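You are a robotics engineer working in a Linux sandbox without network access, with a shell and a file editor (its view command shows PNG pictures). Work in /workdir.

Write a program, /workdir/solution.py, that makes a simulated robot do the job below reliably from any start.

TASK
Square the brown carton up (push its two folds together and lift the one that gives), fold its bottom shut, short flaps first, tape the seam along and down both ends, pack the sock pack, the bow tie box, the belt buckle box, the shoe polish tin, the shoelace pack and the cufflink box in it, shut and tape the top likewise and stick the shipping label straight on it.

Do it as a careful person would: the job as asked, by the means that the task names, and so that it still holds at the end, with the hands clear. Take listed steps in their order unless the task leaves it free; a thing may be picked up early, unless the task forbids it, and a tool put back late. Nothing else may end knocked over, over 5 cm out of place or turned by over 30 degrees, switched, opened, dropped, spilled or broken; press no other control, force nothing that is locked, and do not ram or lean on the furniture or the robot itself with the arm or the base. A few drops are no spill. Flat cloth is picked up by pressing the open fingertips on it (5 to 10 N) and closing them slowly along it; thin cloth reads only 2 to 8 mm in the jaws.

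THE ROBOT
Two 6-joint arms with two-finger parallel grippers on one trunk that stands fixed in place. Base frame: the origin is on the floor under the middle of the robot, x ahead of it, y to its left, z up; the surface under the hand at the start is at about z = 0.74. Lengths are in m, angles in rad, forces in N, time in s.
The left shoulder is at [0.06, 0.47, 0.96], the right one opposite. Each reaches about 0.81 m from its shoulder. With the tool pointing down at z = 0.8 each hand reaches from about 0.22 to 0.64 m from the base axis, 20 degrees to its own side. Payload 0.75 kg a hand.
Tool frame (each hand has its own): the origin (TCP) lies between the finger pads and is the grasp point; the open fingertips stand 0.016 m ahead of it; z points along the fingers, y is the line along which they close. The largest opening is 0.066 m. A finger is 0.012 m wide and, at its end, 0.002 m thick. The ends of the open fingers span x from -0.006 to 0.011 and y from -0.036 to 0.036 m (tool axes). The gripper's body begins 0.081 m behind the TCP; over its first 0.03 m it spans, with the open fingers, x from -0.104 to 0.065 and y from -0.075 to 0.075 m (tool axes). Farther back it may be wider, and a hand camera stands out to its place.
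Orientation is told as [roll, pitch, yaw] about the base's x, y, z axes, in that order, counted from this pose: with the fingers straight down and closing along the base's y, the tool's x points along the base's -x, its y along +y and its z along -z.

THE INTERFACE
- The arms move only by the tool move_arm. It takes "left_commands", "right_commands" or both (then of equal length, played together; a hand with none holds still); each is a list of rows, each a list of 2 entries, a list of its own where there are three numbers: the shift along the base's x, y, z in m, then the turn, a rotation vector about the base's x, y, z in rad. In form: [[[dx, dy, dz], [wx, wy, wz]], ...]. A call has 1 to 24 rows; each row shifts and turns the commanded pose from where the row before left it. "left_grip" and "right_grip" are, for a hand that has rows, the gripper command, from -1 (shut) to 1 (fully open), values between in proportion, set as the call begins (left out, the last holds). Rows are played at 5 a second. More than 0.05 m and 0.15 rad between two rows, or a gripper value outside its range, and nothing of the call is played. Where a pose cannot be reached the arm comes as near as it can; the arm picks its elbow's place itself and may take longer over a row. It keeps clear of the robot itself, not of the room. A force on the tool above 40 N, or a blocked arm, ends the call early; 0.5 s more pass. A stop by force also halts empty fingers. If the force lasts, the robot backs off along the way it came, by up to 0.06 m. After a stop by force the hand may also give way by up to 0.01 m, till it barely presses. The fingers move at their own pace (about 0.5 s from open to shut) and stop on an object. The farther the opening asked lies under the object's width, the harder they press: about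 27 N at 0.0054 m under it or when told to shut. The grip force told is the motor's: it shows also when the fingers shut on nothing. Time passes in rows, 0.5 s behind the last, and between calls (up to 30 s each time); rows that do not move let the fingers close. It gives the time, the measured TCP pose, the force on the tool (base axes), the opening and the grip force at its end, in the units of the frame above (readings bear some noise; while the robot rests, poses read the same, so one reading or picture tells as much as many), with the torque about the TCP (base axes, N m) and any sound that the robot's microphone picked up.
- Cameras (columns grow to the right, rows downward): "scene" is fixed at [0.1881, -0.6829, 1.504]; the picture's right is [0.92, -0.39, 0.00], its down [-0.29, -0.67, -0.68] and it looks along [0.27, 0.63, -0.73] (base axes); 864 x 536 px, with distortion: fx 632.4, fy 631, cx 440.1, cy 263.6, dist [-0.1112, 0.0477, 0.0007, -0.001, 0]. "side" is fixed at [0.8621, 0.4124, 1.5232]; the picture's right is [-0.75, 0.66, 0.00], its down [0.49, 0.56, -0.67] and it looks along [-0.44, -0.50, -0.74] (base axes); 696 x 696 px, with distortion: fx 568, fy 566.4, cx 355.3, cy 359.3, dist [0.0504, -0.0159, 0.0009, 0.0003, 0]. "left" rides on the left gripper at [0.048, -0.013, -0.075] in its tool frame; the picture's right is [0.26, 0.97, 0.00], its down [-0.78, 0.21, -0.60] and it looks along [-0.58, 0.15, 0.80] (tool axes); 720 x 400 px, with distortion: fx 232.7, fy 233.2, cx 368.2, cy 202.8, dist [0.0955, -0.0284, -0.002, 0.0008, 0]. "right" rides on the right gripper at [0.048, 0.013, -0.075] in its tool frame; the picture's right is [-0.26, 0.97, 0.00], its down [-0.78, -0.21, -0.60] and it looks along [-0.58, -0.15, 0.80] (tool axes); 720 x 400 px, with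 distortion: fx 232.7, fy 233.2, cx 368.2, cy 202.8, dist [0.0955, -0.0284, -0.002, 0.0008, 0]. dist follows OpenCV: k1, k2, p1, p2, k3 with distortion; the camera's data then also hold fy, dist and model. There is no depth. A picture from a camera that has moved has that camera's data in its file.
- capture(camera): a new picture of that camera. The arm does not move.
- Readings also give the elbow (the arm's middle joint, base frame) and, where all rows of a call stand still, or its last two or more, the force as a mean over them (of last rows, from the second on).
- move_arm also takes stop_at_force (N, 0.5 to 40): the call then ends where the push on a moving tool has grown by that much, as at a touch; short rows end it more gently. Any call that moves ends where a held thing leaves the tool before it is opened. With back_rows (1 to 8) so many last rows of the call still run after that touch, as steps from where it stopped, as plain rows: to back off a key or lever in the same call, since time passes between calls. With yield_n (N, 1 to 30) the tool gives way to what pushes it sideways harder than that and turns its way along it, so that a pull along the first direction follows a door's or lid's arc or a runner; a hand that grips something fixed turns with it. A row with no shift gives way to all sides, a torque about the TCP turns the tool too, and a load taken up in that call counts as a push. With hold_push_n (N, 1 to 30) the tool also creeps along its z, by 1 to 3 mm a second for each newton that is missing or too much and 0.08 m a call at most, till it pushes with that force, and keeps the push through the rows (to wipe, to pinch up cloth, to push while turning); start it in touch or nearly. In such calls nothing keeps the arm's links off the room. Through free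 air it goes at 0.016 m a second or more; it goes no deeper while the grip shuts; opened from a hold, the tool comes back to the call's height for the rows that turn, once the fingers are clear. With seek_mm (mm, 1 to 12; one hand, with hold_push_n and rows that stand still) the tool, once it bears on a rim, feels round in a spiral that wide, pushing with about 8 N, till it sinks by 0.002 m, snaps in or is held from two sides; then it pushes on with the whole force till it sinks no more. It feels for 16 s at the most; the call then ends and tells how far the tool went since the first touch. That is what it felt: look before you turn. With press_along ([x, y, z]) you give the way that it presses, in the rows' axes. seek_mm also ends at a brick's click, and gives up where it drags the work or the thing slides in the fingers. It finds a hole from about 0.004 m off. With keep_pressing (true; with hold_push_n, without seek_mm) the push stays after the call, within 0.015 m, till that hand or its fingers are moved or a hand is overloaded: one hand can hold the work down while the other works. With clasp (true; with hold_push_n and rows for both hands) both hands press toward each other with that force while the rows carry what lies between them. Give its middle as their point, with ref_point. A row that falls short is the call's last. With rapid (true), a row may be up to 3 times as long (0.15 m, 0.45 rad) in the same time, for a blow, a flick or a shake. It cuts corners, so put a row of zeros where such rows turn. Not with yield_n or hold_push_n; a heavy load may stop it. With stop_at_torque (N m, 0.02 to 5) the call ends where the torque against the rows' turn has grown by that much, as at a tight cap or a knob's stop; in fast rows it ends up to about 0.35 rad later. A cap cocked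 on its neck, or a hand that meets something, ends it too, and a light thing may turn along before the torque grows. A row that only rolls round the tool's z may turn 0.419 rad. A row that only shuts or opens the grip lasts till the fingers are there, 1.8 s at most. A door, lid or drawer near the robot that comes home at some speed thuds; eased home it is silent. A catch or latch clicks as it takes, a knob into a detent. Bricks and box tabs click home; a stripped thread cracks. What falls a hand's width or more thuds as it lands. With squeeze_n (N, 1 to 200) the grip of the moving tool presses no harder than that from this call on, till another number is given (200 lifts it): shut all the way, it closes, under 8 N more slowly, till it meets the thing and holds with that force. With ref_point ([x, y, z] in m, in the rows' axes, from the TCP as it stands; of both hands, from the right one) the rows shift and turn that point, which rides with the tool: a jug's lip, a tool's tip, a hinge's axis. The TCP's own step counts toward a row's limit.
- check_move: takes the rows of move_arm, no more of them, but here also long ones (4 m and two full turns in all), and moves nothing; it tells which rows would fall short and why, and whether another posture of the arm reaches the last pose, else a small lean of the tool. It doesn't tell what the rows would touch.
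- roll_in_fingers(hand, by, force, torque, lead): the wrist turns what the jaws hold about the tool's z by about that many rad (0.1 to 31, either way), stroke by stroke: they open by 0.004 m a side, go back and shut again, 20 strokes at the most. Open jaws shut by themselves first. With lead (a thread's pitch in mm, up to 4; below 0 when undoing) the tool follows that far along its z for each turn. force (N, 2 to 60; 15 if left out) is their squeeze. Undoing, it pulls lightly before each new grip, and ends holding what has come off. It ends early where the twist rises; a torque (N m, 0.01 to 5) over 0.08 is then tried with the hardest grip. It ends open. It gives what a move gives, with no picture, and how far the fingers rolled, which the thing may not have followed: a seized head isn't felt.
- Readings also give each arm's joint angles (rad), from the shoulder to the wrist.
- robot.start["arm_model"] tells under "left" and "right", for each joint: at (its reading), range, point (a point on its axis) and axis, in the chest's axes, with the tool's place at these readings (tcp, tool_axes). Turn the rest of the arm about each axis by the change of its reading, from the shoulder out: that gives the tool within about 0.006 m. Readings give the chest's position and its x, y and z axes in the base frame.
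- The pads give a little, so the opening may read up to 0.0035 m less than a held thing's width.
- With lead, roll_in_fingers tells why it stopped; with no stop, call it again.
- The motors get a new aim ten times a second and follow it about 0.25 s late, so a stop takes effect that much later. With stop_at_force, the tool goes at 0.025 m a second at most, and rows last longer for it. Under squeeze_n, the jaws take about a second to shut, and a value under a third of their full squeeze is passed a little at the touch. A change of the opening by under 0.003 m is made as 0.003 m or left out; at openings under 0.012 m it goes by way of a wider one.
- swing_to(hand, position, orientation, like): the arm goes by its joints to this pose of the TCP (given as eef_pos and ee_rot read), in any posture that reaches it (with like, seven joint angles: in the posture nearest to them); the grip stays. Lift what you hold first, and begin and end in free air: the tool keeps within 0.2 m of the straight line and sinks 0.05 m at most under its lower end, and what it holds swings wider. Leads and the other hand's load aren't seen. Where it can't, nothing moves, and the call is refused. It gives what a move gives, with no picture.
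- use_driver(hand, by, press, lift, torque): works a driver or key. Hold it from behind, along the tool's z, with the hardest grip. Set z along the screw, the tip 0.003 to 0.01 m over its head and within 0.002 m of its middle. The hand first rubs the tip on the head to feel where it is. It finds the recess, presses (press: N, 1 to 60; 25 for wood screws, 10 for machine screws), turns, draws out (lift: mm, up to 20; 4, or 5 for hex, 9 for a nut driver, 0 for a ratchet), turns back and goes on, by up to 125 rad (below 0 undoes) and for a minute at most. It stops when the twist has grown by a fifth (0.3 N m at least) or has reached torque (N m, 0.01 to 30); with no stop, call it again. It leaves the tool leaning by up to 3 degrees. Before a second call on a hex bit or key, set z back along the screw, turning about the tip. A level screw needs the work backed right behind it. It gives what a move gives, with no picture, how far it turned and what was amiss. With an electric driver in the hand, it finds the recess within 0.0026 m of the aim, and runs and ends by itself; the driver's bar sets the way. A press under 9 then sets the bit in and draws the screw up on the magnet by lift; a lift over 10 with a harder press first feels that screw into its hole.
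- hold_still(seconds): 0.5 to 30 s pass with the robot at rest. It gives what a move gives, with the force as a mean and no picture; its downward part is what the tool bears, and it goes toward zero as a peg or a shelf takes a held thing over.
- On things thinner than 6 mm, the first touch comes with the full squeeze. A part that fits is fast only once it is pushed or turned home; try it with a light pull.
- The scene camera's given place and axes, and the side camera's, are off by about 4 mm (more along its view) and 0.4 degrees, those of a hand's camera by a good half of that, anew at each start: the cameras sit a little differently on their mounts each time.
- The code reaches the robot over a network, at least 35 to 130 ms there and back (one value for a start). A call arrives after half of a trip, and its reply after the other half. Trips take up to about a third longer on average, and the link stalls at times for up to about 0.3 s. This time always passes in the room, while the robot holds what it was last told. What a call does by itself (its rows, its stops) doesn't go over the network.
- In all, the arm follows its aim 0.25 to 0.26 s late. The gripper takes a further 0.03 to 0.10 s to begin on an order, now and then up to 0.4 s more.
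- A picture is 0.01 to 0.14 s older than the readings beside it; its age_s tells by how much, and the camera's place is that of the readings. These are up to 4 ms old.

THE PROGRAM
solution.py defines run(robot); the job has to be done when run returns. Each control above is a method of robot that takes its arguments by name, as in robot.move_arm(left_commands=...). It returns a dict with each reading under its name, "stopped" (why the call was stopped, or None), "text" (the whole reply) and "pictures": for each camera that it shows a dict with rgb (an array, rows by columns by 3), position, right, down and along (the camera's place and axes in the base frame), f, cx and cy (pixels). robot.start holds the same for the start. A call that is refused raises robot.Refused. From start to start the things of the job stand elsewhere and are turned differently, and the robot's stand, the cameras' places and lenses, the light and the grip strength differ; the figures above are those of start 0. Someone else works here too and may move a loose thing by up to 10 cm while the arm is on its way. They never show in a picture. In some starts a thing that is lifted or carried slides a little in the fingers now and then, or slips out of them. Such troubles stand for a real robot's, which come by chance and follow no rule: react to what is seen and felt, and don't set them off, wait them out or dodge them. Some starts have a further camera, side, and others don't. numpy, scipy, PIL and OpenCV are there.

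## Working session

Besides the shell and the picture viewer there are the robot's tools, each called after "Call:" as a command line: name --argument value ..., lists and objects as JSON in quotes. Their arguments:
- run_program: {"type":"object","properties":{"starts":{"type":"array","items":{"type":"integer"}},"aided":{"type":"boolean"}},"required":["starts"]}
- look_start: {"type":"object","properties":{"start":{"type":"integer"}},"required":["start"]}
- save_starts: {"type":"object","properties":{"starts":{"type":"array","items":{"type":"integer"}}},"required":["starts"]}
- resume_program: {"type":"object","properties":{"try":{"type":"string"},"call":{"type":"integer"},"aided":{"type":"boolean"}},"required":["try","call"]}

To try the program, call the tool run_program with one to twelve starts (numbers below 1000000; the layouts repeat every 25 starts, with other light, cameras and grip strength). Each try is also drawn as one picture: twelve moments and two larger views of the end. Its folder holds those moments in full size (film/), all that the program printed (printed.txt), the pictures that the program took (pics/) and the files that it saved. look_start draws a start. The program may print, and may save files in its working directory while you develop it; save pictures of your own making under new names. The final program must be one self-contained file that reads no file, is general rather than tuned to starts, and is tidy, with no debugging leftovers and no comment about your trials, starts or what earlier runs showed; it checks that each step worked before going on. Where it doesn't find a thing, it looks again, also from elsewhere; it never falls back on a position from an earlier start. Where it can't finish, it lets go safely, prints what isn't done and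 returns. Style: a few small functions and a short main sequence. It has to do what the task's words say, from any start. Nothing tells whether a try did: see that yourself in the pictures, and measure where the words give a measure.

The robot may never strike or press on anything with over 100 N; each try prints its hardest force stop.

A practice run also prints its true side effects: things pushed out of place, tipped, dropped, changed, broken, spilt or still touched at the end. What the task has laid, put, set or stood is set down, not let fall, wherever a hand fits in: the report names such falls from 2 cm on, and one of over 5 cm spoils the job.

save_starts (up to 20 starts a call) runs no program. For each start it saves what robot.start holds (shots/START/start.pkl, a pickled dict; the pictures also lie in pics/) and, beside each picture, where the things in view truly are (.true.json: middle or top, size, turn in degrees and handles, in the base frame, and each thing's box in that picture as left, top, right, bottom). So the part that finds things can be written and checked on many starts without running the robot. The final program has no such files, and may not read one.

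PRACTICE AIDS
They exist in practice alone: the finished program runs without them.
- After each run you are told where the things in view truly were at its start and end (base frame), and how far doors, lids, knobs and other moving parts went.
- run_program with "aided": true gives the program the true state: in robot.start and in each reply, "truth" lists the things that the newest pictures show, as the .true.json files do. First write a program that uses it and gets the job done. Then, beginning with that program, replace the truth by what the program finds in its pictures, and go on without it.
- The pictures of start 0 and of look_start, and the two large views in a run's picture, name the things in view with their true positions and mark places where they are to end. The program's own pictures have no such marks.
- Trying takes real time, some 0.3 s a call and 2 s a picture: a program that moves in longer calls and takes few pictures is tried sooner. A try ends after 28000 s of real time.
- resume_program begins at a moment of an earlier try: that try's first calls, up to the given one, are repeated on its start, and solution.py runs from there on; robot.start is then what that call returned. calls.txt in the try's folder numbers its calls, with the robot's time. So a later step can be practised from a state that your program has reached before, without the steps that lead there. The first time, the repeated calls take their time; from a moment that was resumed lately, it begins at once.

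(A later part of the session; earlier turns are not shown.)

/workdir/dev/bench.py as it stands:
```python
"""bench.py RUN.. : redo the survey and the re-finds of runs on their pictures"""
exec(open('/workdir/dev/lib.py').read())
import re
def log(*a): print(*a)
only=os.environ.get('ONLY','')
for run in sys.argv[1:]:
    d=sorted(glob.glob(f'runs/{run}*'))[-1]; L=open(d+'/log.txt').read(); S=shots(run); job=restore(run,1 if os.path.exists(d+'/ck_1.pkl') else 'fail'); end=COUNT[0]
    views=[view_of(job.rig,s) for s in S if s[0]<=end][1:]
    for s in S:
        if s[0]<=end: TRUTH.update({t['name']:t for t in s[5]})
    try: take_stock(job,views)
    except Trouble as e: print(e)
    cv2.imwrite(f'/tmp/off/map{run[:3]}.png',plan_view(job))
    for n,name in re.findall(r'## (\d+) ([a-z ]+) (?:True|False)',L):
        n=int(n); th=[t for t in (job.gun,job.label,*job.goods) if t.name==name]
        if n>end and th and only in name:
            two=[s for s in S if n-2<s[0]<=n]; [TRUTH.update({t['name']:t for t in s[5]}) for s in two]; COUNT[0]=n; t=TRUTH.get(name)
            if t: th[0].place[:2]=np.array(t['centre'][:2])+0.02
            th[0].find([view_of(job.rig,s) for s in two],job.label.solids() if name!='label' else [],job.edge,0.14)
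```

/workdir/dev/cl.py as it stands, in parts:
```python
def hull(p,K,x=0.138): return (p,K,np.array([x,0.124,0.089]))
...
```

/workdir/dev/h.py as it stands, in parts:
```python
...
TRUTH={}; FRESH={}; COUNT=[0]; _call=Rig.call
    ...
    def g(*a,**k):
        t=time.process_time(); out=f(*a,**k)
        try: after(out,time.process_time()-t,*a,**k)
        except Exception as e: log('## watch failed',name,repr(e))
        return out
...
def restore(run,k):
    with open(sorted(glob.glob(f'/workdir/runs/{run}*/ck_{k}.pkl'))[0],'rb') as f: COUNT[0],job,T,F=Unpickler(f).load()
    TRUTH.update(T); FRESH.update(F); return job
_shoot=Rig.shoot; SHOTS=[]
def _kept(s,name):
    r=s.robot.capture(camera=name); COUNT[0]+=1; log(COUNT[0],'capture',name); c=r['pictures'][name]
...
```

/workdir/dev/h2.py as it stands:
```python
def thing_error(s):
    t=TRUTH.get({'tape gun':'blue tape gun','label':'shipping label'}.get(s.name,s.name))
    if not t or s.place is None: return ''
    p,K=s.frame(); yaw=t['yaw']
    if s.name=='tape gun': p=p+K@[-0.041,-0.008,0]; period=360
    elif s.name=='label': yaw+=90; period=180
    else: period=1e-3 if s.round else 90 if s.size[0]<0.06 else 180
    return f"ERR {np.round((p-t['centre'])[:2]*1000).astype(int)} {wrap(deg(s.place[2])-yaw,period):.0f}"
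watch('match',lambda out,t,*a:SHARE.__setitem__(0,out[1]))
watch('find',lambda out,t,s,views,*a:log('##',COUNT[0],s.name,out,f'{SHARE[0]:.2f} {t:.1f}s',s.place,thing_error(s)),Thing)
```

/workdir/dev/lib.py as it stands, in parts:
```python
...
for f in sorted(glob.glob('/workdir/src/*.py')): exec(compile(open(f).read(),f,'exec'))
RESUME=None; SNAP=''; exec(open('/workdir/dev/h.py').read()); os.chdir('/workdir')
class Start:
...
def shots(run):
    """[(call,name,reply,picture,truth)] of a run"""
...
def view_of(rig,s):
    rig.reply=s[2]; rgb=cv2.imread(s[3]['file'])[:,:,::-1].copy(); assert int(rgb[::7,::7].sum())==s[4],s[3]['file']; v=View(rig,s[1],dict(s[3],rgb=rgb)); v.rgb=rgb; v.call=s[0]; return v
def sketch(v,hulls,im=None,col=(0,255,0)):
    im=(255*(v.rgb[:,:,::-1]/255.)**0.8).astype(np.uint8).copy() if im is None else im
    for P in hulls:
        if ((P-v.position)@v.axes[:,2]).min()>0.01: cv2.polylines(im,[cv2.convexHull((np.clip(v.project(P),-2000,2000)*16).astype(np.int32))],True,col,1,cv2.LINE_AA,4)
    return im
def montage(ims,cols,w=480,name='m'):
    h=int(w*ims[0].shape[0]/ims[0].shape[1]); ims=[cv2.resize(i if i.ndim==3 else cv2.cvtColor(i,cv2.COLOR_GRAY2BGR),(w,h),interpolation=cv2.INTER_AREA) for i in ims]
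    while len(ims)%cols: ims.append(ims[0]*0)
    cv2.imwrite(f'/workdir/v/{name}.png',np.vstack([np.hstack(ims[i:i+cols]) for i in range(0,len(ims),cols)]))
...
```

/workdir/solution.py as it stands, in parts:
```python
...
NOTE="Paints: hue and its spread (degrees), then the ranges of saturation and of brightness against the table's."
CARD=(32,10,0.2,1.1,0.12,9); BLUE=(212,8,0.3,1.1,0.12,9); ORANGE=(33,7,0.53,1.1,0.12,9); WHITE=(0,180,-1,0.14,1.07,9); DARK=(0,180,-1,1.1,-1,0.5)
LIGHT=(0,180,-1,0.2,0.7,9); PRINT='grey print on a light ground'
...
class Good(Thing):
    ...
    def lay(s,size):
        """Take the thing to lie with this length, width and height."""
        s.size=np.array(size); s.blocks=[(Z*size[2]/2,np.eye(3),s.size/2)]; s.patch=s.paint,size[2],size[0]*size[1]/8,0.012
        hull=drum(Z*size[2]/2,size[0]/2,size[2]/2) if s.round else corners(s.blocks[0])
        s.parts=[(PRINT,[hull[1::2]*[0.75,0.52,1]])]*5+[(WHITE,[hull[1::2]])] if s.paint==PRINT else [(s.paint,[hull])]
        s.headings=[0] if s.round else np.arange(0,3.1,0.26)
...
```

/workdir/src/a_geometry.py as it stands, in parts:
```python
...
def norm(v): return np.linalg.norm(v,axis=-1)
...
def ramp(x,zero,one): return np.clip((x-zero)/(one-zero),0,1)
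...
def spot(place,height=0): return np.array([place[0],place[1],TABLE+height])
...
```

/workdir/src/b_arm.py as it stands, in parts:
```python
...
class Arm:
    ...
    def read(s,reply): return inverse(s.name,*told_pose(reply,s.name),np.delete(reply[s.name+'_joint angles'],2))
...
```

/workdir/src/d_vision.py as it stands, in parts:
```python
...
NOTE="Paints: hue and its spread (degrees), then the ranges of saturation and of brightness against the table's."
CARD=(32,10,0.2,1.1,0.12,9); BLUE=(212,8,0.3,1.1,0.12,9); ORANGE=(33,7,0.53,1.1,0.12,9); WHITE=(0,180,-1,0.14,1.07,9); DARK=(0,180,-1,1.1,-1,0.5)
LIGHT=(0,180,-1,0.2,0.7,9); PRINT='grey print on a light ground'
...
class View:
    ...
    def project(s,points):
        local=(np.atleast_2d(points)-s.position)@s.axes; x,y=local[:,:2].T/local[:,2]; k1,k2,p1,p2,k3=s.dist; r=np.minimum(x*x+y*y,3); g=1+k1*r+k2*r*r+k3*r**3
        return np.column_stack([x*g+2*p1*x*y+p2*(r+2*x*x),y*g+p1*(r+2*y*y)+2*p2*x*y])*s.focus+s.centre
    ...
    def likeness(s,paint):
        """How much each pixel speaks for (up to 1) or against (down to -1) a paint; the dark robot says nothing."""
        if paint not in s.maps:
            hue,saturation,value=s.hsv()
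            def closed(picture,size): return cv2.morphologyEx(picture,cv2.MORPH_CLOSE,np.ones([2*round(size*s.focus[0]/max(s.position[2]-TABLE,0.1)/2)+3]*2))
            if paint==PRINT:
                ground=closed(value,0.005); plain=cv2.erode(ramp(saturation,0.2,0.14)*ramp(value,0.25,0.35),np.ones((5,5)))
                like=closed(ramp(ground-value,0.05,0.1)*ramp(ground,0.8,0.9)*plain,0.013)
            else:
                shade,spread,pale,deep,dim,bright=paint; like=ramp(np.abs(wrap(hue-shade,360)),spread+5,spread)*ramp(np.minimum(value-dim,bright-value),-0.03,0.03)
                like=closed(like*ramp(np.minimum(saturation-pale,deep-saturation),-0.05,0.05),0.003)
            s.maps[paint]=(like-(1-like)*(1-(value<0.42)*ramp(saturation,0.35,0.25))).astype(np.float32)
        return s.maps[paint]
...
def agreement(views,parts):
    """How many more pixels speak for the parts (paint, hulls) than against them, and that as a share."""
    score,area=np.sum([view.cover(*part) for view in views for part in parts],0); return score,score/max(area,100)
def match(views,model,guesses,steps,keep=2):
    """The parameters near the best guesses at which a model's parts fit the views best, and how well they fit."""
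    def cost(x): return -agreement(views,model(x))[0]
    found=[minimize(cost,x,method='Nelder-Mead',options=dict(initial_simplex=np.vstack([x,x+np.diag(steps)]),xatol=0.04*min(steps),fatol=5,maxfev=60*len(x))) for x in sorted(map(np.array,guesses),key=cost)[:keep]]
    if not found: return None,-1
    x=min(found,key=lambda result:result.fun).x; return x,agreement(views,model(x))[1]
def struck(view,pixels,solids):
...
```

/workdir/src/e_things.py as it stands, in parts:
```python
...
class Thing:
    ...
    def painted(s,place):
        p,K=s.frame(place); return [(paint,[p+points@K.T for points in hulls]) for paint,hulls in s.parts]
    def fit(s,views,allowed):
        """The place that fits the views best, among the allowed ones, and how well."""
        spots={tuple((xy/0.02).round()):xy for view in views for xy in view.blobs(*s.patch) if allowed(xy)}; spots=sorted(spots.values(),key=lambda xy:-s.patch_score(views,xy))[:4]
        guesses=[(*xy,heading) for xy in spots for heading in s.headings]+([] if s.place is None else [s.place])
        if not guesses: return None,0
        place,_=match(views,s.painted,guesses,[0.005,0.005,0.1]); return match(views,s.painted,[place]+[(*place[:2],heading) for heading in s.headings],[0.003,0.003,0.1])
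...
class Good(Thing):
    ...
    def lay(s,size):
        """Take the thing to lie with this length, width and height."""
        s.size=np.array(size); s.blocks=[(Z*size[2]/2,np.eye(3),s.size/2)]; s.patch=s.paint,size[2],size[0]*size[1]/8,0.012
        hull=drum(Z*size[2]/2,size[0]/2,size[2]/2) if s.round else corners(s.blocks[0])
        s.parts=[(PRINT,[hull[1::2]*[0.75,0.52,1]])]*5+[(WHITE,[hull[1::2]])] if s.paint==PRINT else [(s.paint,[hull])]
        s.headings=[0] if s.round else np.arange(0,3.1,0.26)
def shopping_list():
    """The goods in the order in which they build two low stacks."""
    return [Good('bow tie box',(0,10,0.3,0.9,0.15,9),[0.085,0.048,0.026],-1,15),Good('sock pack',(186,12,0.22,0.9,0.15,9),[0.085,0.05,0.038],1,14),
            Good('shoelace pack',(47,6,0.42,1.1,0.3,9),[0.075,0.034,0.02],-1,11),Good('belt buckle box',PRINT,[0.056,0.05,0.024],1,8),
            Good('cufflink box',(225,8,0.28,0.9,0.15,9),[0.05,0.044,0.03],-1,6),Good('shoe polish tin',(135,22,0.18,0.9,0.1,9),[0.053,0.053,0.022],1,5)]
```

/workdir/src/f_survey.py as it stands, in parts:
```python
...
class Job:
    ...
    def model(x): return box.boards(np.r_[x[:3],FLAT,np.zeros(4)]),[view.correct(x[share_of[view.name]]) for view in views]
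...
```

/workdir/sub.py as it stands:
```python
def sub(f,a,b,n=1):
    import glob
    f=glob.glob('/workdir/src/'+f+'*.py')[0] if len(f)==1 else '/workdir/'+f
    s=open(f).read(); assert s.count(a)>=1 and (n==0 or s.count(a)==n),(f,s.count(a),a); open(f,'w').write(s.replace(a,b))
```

View /workdir/v/m.png

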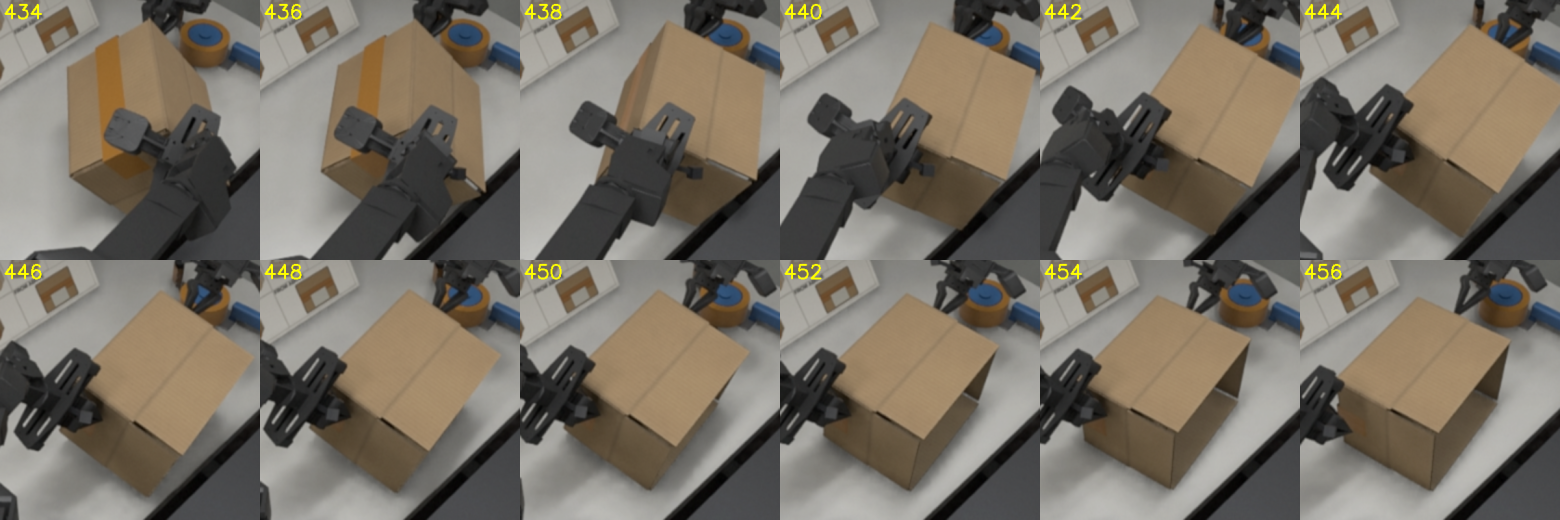

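```bash
cd /workdir; python3 - <<'E'
exec(open('/workdir/sub.py').read())
sub('d',"def closed(picture,size): return cv2.morphologyEx(picture,cv2.MORPH_CLOSE,np.ones([2*round(size*s.focus[0]/max(s.position[2]-TABLE,0.1)/2)+3]*2))",
"def disc(size): return cv2.getStructuringElement(cv2.MORPH_ELLIPSE,[2*round(size*s.focus[0]/max(s.position[2]-TABLE,0.1)/2)+3]*2)\n            def closed(picture,size): return cv2.morphologyEx(picture,cv2.MORPH_CLOSE,disc(size))")
sub('d',"like=closed(ramp(ground-value,0.05,0.1)*ramp(ground,0.8,0.9)*plain,0.013)","ink=(ground-value)*ramp(ground,0.8,0.9)*plain; like=closed(ramp(ink/np.maximum(cv2.dilate(ink,disc(0.03)),0.2),0.25,0.45),0.016)")
E
ONLY=buckle python3 dev/bench.py 066 067 | grep buckle; cat > /tmp/x.py <<'E'
exec(open('/workdir/dev/lib.py').read())
job=restore('067',2); S={s[0]:s for s in shots('067')}; ims=[]
def crop(v,im,c,r):
    p=v.project(c)[0]; R=int(r*v.focus[0]/norm(c-v.position)); return cv2.resize(cv2.getRectSubPix(im,(2*R,2*R),tuple(map(float,p))),(260,260))
b=job.goods[3]; b.paint=PRINT; b.lay(b.size); c=spot(b.place,0.024); H=[h for _,H in b.painted(b.place) for h in H]
for n in (577,585,581,56,58,37):
    v=view_of(job.rig,S[n]); im=cv2.cvtColor(((v.likeness(PRINT)+1)*127).astype(np.uint8),cv2.COLOR_GRAY2BGR)
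    ims+=[crop(v,sketch(v,H,im),c,0.06)]
montage(ims,6,200)
E
python3 /tmp/x.py
```

```text
## 57 belt buckle box True 0.37 4.3s [0.446 0.037 1.571] ERR [1 1] -3
## 67 belt buckle box True 0.43 4.9s [0.392 0.277 1.605] ERR [2 0] -1
## 578 belt buckle box False 0.29 0.5s [0.41  0.297 1.605] ERR [20 20] -1
## 582 belt buckle box True 0.72 0.4s [0.389 0.273 1.631] ERR [-1 -4] 0
## 586 belt buckle box True 0.34 0.5s [0.392 0.279 1.631] ERR [2 2] 0
## 591 belt buckle box True 0.84 0.4s [0.39  0.281 1.628] ERR [0 4] 0
## 595 belt buckle box True 0.30 0.5s [0.392 0.279 1.63 ] ERR [2 2] 0
## 600 belt buckle box True 0.86 0.4s [0.39  0.279 1.62 ] ERR [0 2] -0
## 604 belt buckle box True 0.33 0.4s [0.392 0.279 1.632] ERR [2 2] 1
## 609 belt buckle box False 0.00 0.3s [0.41  0.297 1.632] ERR [20 20] 1
```

View /workdir/v/m.png

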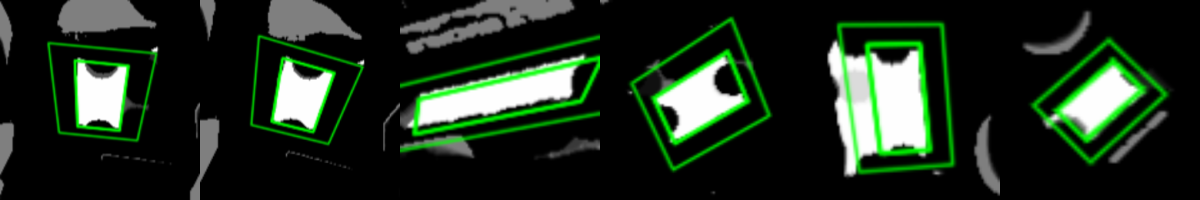

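```bash
cd /workdir; python3 - <<'E'
exec(open('/workdir/sub.py').read())
sub('d',"0.25,0.45),0.016)","0.25,0.45),0.021)")
sub('e',"s.parts=[(PRINT,[hull[1::2]*[0.75,0.52,1]])]*5+[(WHITE,[hull[1::2]])] if s.paint==PRINT else [(s.paint,[hull])]","s.parts=[(s.paint,[hull[1::2]*[0.75,0.52,1] if s.paint==PRINT else hull])]")
sub('d'," WHITE=(0,180,-1,0.14,1.07,9);","")
E
ONLY=buckle python3 dev/bench.py 066 067 | grep buckle; SNAP= ./mk 99 067 10; grep -c . solution.py; sed -n '505,506p' runs/067*/calls.txt
```

```text
1056
505 907.7 s capture
506 911.7 s move_armTraceback (most recent call last):
  File "/workdir/dev/bench.py", line 2, in <module>
    exec(open('/workdir/dev/lib.py').read())
    ~~~~^^^^^^^^^^^^^^^^^^^^^^^^^^^^^^^^^^^^
  File "<string>", line 3, in <module>
  File "/workdir/src/e_things.py", line 65, in <module>
    class Label(Thing):
    ...<3 lines>...
        parts=[(DARK,[corners(blocks[0])])]+[(LIGHT,[corners(blocks[1])])]*2
  File "/workdir/src/e_things.py", line 67, in Label
    name='label'; size=np.array([0.114,0.076]); height=0.075; patch=WHITE,height,0.002,0.012; headings=np.arange(0,6.2,0.35)
                                                                    ^^^^^
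NameError: name 'WHITE' is not defined
```

```bash
cd /workdir; python3 - <<'E'
exec(open('/workdir/sub.py').read())
sub('d',"DARK=(0,180,-1,1.1,-1,0.5)","WHITE=(0,180,-1,0.14,1.03,9); DARK=(0,180,-1,1.1,-1,0.5)")
E
ONLY=buckle python3 dev/bench.py 066 067 | grep -E 'buckle|label'; SNAP= ./mk 99 067 10
```

```text
## 57 label True 0.66 3.4s [ 0.639 -0.089  0.07 ] ERR [-1 -4] -1
## 57 belt buckle box True 0.37 1.1s [0.446 0.037 1.577] ERR [1 1] -3
## 67 label True 0.46 3.5s [ 0.59   0.223 -0.013] ERR [ 0 -2] -1
## 67 belt buckle box True 0.39 1.3s [0.392 0.277 1.572] ERR [2 0] -3
## 578 belt buckle box True 0.64 0.2s [0.392 0.278 1.584] ERR [2 1] -2
## 582 belt buckle box True 0.75 0.2s [0.389 0.273 1.605] ERR [-1 -4] -1
## 586 belt buckle box True 0.58 0.2s [0.392 0.278 1.616] ERR [2 1] -0
## 591 belt buckle box True 0.95 0.2s [0.39  0.283 1.652] ERR [0 6] 2
## 595 belt buckle box True 0.59 0.2s [0.392 0.278 1.607] ERR [2 1] -1
## 600 belt buckle box True 0.94 0.2s [0.39  0.281 1.637] ERR [0 4] 1
## 604 belt buckle box True 0.60 0.2s [0.393 0.278 1.61 ] ERR [3 1] -1
## 609 belt buckle box False 0.00 0.2s [0.41  0.297 1.61 ] ERR [20 20] -1
```

```bash
cd /workdir; python3 - <<'E'
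exec(open('/workdir/sub.py').read())
sub('d',"x=min(found,key=lambda result:result.fun).x; return x,agreement(views,model(x))[1]","x=min(found,key=lambda result:result.fun).x; return x,agreement(sorted(views,key=lambda view:agreement([view],model(x)))[-4:],model(x))[1]")
sub('d',"fit the views best, and how well they fit.","fit the views best, and how well they fit the clearest views.")
s=open('dev/h.py').read()
s=s.replace("    TRUTH.update(T); FRESH.update(F); return job","    TRUTH.update(T); FRESH.update(F)\n    for g in job.goods: g.__dict__.update({k:v for n in shopping_list() if n.name==g.name for k,v in n.__dict__.items()})\n    return job")
open('dev/h.py','w').write(s)
E
SNAP= ./mk 99 067 10
```

```text
(no output)
```

Call:
resume_program --try "067_start24" --call 505 --aided true

```text
start 24: the program ran to its end; ended at 1048 s after 92 calls; force stops 0; side effects: none; picture: runs/070_start24/film.png
truly, at the start (base frame, m): brown carton middle [0.43, -0.035, 0.742], turned -90.0 degrees; sock pack middle [0.289, 0.184, 0.759], turned 62.0 degrees; brown carton inside top [0.383, -0.035, 0.828], turned -90.0 degrees; bow tie box middle [0.507, 0.162, 0.753], turned 92.0 degrees; belt buckle box middle [0.39, 0.277, 0.752], turned -87.0 degrees; shoe polish tin middle [0.467, 0.264, 0.751], turned 97.0 degrees; shoelace pack middle [0.601, 0.116, 0.75], turned -1.0 degrees; cufflink box middle [0.305, 0.275, 0.755], turned -95.0 degrees; shipping label middle [0.59, 0.225, 0.815], turned -90.0 degrees; small sail middle [0.355, 0.381, 0.779], turned -90.0 degrees; small sail middle [0.355, 0.436, 0.779], turned -90.0 degrees; topmast middle [0.49, 0.355, 0.783], turned -70.0 degrees; brown carton front bottom flap middle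 [0.334, -0.035, 0.742], turned to 0.0 degrees (shut 90.0, open 0.0); brown carton back bottom flap middle [0.334, -0.205, 0.752], turned to 0.0 degrees (shut 90.0, open 0.0); brown carton left bottom flap middle [0.338, 0.0, 0.749], turned to 0.0 degrees (shut 90.0, open 0.0); brown carton back wall middle [0.43, -0.205, 0.752], turned to 178.0 degrees (shut 90.0, open 0.0)
truly, at the end (base frame, m): brown carton middle [0.432, 0.005, 0.795], turned -36.0 degrees; sock pack middle [0.402, -0.034, 0.766], turned 144.0 degrees; bow tie box middle [0.356, -0.089, 0.76], turned -27.0 degrees; belt buckle box middle [0.399, -0.033, 0.797], turned 155.0 degrees; shoe polish tin middle [0.467, 0.264, 0.751], turned 97.0 degrees; shoelace pack middle [0.358, -0.09, 0.783], turned -35.0 degrees; cufflink box middle [0.305, 0.275, 0.755], turned -95.0 degrees; shipping label middle [0.59, 0.225, 0.815], turned -90.0 degrees; brown carton front top flap middle [0.44, 0.017, 0.889], turned to -18.9 degrees (shut 90.0, open 0.0); brown carton left top flap middle [0.283, 0.005, 0.887], turned to 0.4 degrees (shut 90.0, open 0.0); brown carton back top flap middle [0.325, -0.146, 0.89], turned to -15.7 degrees (shut 90.0, open 0.0); brown carton right top flap middle [0.481, -0.136, 0.887], turned to -0.0 degrees (shut 90.0, open 0.0); brown carton back wall middle [0.331, -0.136, 0.795], turned to 90.2 degrees (shut 90.0, open 0.0); brown carton left wall middle [0.282, 0.005, 0.795], turned to 89.8 degrees (shut 90.0, open 0.0); brown carton right wall middle [0.481, -0.136, 0.795], turned to 89.8 degrees (shut 90.0, open 0.0); brown carton front bottom flap middle [0.407, -0.03, 0.742], turned to 90.2 degrees (shut 90.0, open 0.0)
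truly, parts that move: brown carton front bottom flap turns from 90 (shut) to 0 (open) degrees: 0 at the start, 0 to 90.5 on the way, 90.2 at the end; brown carton back bottom flap turns from 90 (shut) to 0 (open) degrees: 0 at the start, 0 to 90.6 on the way, 90.2 at the end; brown carton left bottom flap turns from 90 (shut) to 0 (open) degrees: 0 at the start, 0 to 96 on the way, 90 at the end; brown carton back wall turns from 90 (shut) to 0 (open) degrees: 178 at the start, 90.2 to 178 on the way, 90.2 at the end; brown carton left wall turns from 90 (shut) to 0 (open) degrees: 89.8 at the start, 89.8 to 89.8 on the way, 89.8 at the end; brown carton left top flap turns from 90 (shut) to 0 (open) degrees: 0.3 at the start, 0.3 to 0.4 on the way, 0.4 at the end; brown carton back top flap turns from 90 (shut) to 0 (open) degrees: 1.9 at the start, -37.8 to 1.9 on the way, -15.7 at the end; brown carton front top flap turns from 90 (shut) to 0 (open) degrees: -0.5 at the start, -42.6 to 0.4 on the way, -18.9 at the end
FAILED 10 pack the goods Trouble('there is no room to grasp the cufflink box')
```

```bash
cd /workdir; ./lg 070
```

```text
runs/070_start24
## STEP 10 pack the goods at call 505 0s
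## 509 bow tie box True 0.86 0.2s [0.6   0.361 0.02 ] ERR [3 0] -1
## 518 bow tie box True 0.77 0.2s [ 0.651  0.34  -0.055] ERR [3 0] 1
## 521 bow tie box True 0.87 0.1s [ 0.652  0.338 -0.064] ERR [ 4 -2] 0
## 541 sock pack True 0.89 0.2s [0.289 0.183 1.071] ERR [ 0 -1] -1
## 561 shoelace pack True 0.83 0.1s [ 0.627  0.437 -0.954] ERR [ 3 -2] 0
## 580 belt buckle box True 0.65 0.2s [0.392 0.278 1.558] ERR [2 1] -4
## FAILED 10 pack the goods Trouble('there is no room to grasp the cufflink box') 
  File "solution.py", line 1053, in run
  File "solution.py", line 703, in pack
  File "solution.py", line 696, in stow
  File "solution.py", line 675, in make_way
```

```bash
cd /workdir; python3 - <<'E'
s=open('dev/h.py').read()
s=s.replace("    return job\n_shoot","    if run=='067': job.clutter=[c for c in job.clutter if norm(c[0][:2]-[0.305,0.275])>0.055]\n    return job\n_shoot")
open('dev/h.py','w').write(s)
E
SNAP= ./mk 99 067 10
```

```text
(no output)
```

Call:
resume_program --try "067_start24" --call 505 --aided true

```text
start 24: the program ran to its end; ended at 1308 s after 244 calls; force stops 0; side effects: prize carton back top is still touched; prize carton front top is still touched; tape gun is still touched; picture: runs/071_start24/film.png
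truly, at the start (base frame, m): brown carton middle [0.43, -0.035, 0.742], turned -90.0 degrees; sock pack middle [0.289, 0.184, 0.759], turned 62.0 degrees; brown carton inside top [0.383, -0.035, 0.828], turned -90.0 degrees; bow tie box middle [0.507, 0.162, 0.753], turned 92.0 degrees; belt buckle box middle [0.39, 0.277, 0.752], turned -87.0 degrees; shoe polish tin middle [0.467, 0.264, 0.751], turned 97.0 degrees; shoelace pack middle [0.601, 0.116, 0.75], turned -1.0 degrees; cufflink box middle [0.305, 0.275, 0.755], turned -95.0 degrees; shipping label middle [0.59, 0.225, 0.815], turned -90.0 degrees; small sail middle [0.355, 0.381, 0.779], turned -90.0 degrees; small sail middle [0.355, 0.436, 0.779], turned -90.0 degrees; topmast middle [0.49, 0.355, 0.783], turned -70.0 degrees; brown carton front bottom flap middle [0.334, -0.035, 0.742], turned to 0.0 degrees (shut 90.0, open 0.0); brown carton back bottom flap middle [0.334, -0.205, 0.752], turned to 0.0 degrees (shut 90.0, open 0.0); brown carton left bottom flap middle [0.338, 0.0, 0.749], turned to 0.0 degrees (shut 90.0, open 0.0); brown carton back wall middle [0.43, -0.205, 0.752], turned to 178.0 degrees (shut 90.0, open 0.0)
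truly, at the end (base frame, m): brown carton middle [0.43, 0.005, 0.795], turned -35.0 degrees; sock pack middle [0.401, -0.036, 0.766], turned 145.0 degrees; bow tie box middle [0.354, -0.092, 0.76], turned -25.0 degrees; belt buckle box middle [0.399, -0.035, 0.797], turned 156.0 degrees; shoe polish tin middle [0.396, -0.034, 0.82], turned 26.0 degrees; shoelace pack middle [0.361, -0.095, 0.783], turned -36.0 degrees; cufflink box middle [0.359, -0.093, 0.808], turned 56.0 degrees; shipping label middle [0.59, 0.225, 0.815], turned -90.0 degrees; brown carton left top flap middle [0.316, -0.021, 0.84], turned to 95.3 degrees (shut 90.0, open 0.0); blue tape gun middle [0.567, -0.185, 1.012], turned 105.0 degrees; brown carton left wall middle [0.28, 0.003, 0.795], turned to 89.8 degrees (shut 90.0, open 0.0); brown carton front top flap middle [0.405, -0.031, 0.848], turned to 90.6 degrees (shut 90.0, open 0.0); brown carton back top flap middle [0.355, -0.102, 0.848], turned to 90.6 degrees (shut 90.0, open 0.0); brown carton left bottom flap middle [0.316, -0.021, 0.745], turned to 89.7 degrees (shut 90.0, open 0.0); brown carton back wall middle [0.33, -0.138, 0.795], turned to 90.2 degrees (shut 90.0, open 0.0); brown carton front bottom flap middle [0.405, -0.031, 0.742], turned to 90.0 degrees (shut 90.0, open 0.0)
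truly, parts that move: brown carton front bottom flap turns from 90 (shut) to 0 (open) degrees: 0 at the start, 0 to 90.4 on the way, 90 at the end; brown carton back bottom flap turns from 90 (shut) to 0 (open) degrees: 0 at the start, 0 to 90.3 on the way, 90 at the end; brown carton left bottom flap turns from 90 (shut) to 0 (open) degrees: 0 at the start, 0 to 92.1 on the way, 89.7 at the end; brown carton back wall turns from 90 (shut) to 0 (open) degrees: 178 at the start, 90.2 to 178 on the way, 90.2 at the end; brown carton back top flap turns from 90 (shut) to 0 (open) degrees: -15.7 at the start, -16 to 90.6 on the way, 90.6 at the end; brown carton right top flap turns from 90 (shut) to 0 (open) degrees: -0 at the start, -0 to 162.9 on the way, 95.9 at the end; brown carton left top flap turns from 90 (shut) to 0 (open) degrees: 0.4 at the start, 0.4 to 161.1 on the way, 95.3 at the end; brown carton front top flap turns from 90 (shut) to 0 (open) degrees: -18.9 at the start, -20.2 to 90.6 on the way, 90.6 at the end
FAILED 12 tape its top Trouble('the tape gun has slipped from the hand')
```

```bash
cd /workdir; ./lg 071
```

```text
runs/071_start24
## STEP 10 pack the goods at call 505 0s
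## 509 bow tie box True 0.86 0.1s [0.6   0.361 0.032] ERR [3 0] -0
## 519 bow tie box True 0.77 0.1s [ 0.651  0.339 -0.05 ] ERR [ 3 -1] 1
## 522 bow tie box True 0.86 0.1s [ 0.652  0.338 -0.067] ERR [ 4 -2] 0
## 540 sock pack True 0.89 0.1s [0.288 0.183 1.069] ERR [-1 -1] -1
## 560 shoelace pack True 0.84 0.1s [ 0.627  0.437 -0.949] ERR [ 3 -2] 1
## 577 belt buckle box True 0.63 0.2s [0.392 0.278 1.586] ERR [2 1] -2
## 597 cufflink box True 0.81 0.1s [0.305 0.275 1.462] ERR [0 0] -1
## 618 shoe polish tin True 0.76 0.1s [0.469 0.264 0.084] ERR [2 0] 0
## 644 box True 0.83 2s [ 0.381 -0.069] 54.5 c91 [-14  -1 -19   2] ERR [ 1 -2  1] -0.5 | ([0.43, 0.005, 0.795], -35.0, 90) wall 90 bot 90 90 90 90 top -19 0 -16 -0
## STEP 11 fold its top shut at call 644 96s
## 683 box True 0.82 2s [ 0.381 -0.069] 54.2 c90 [-15  94 -19  99] ERR [ 2 -3  1] -0.8 | ([0.43, 0.005, 0.795], -35.0, 90) wall 90 bot 90 90 90 90 top -19 95 -16 96
## 715 box True 0.90 2s [ 0.381 -0.069] 54.3 c90 [ 54  94  54 100] ERR [ 2 -3  1] -0.7 | ([0.43, 0.005, 0.795], -35.0, 90) wall 90 bot 90 . 90 . top 52 95 52 96
## STEP 12 tape its top at call 715 142s
## 729 box True 0.93 1s [ 0.38  -0.069] 54.8 c91 [ 92  94  92 100] ERR [-1 -3  1] -0.2 | ([0.43, 0.005, 0.795], -35.0, 90) wall 90 bot 90 90 90 . top 91 95 91 96
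## 735 tape gun True 0.45 0.4s [ 0.481 -0.434  0.136] ERR [-3 -4] 1
## FAILED 12 tape its top Trouble('the tape gun has slipped from the hand') 
  File "solution.py", line 1054, in run
  File "solution.py", line 935, in tape
  File "solution.py", line 912, in lay_tape
  File "solution.py", line 875, in measure_seat
```

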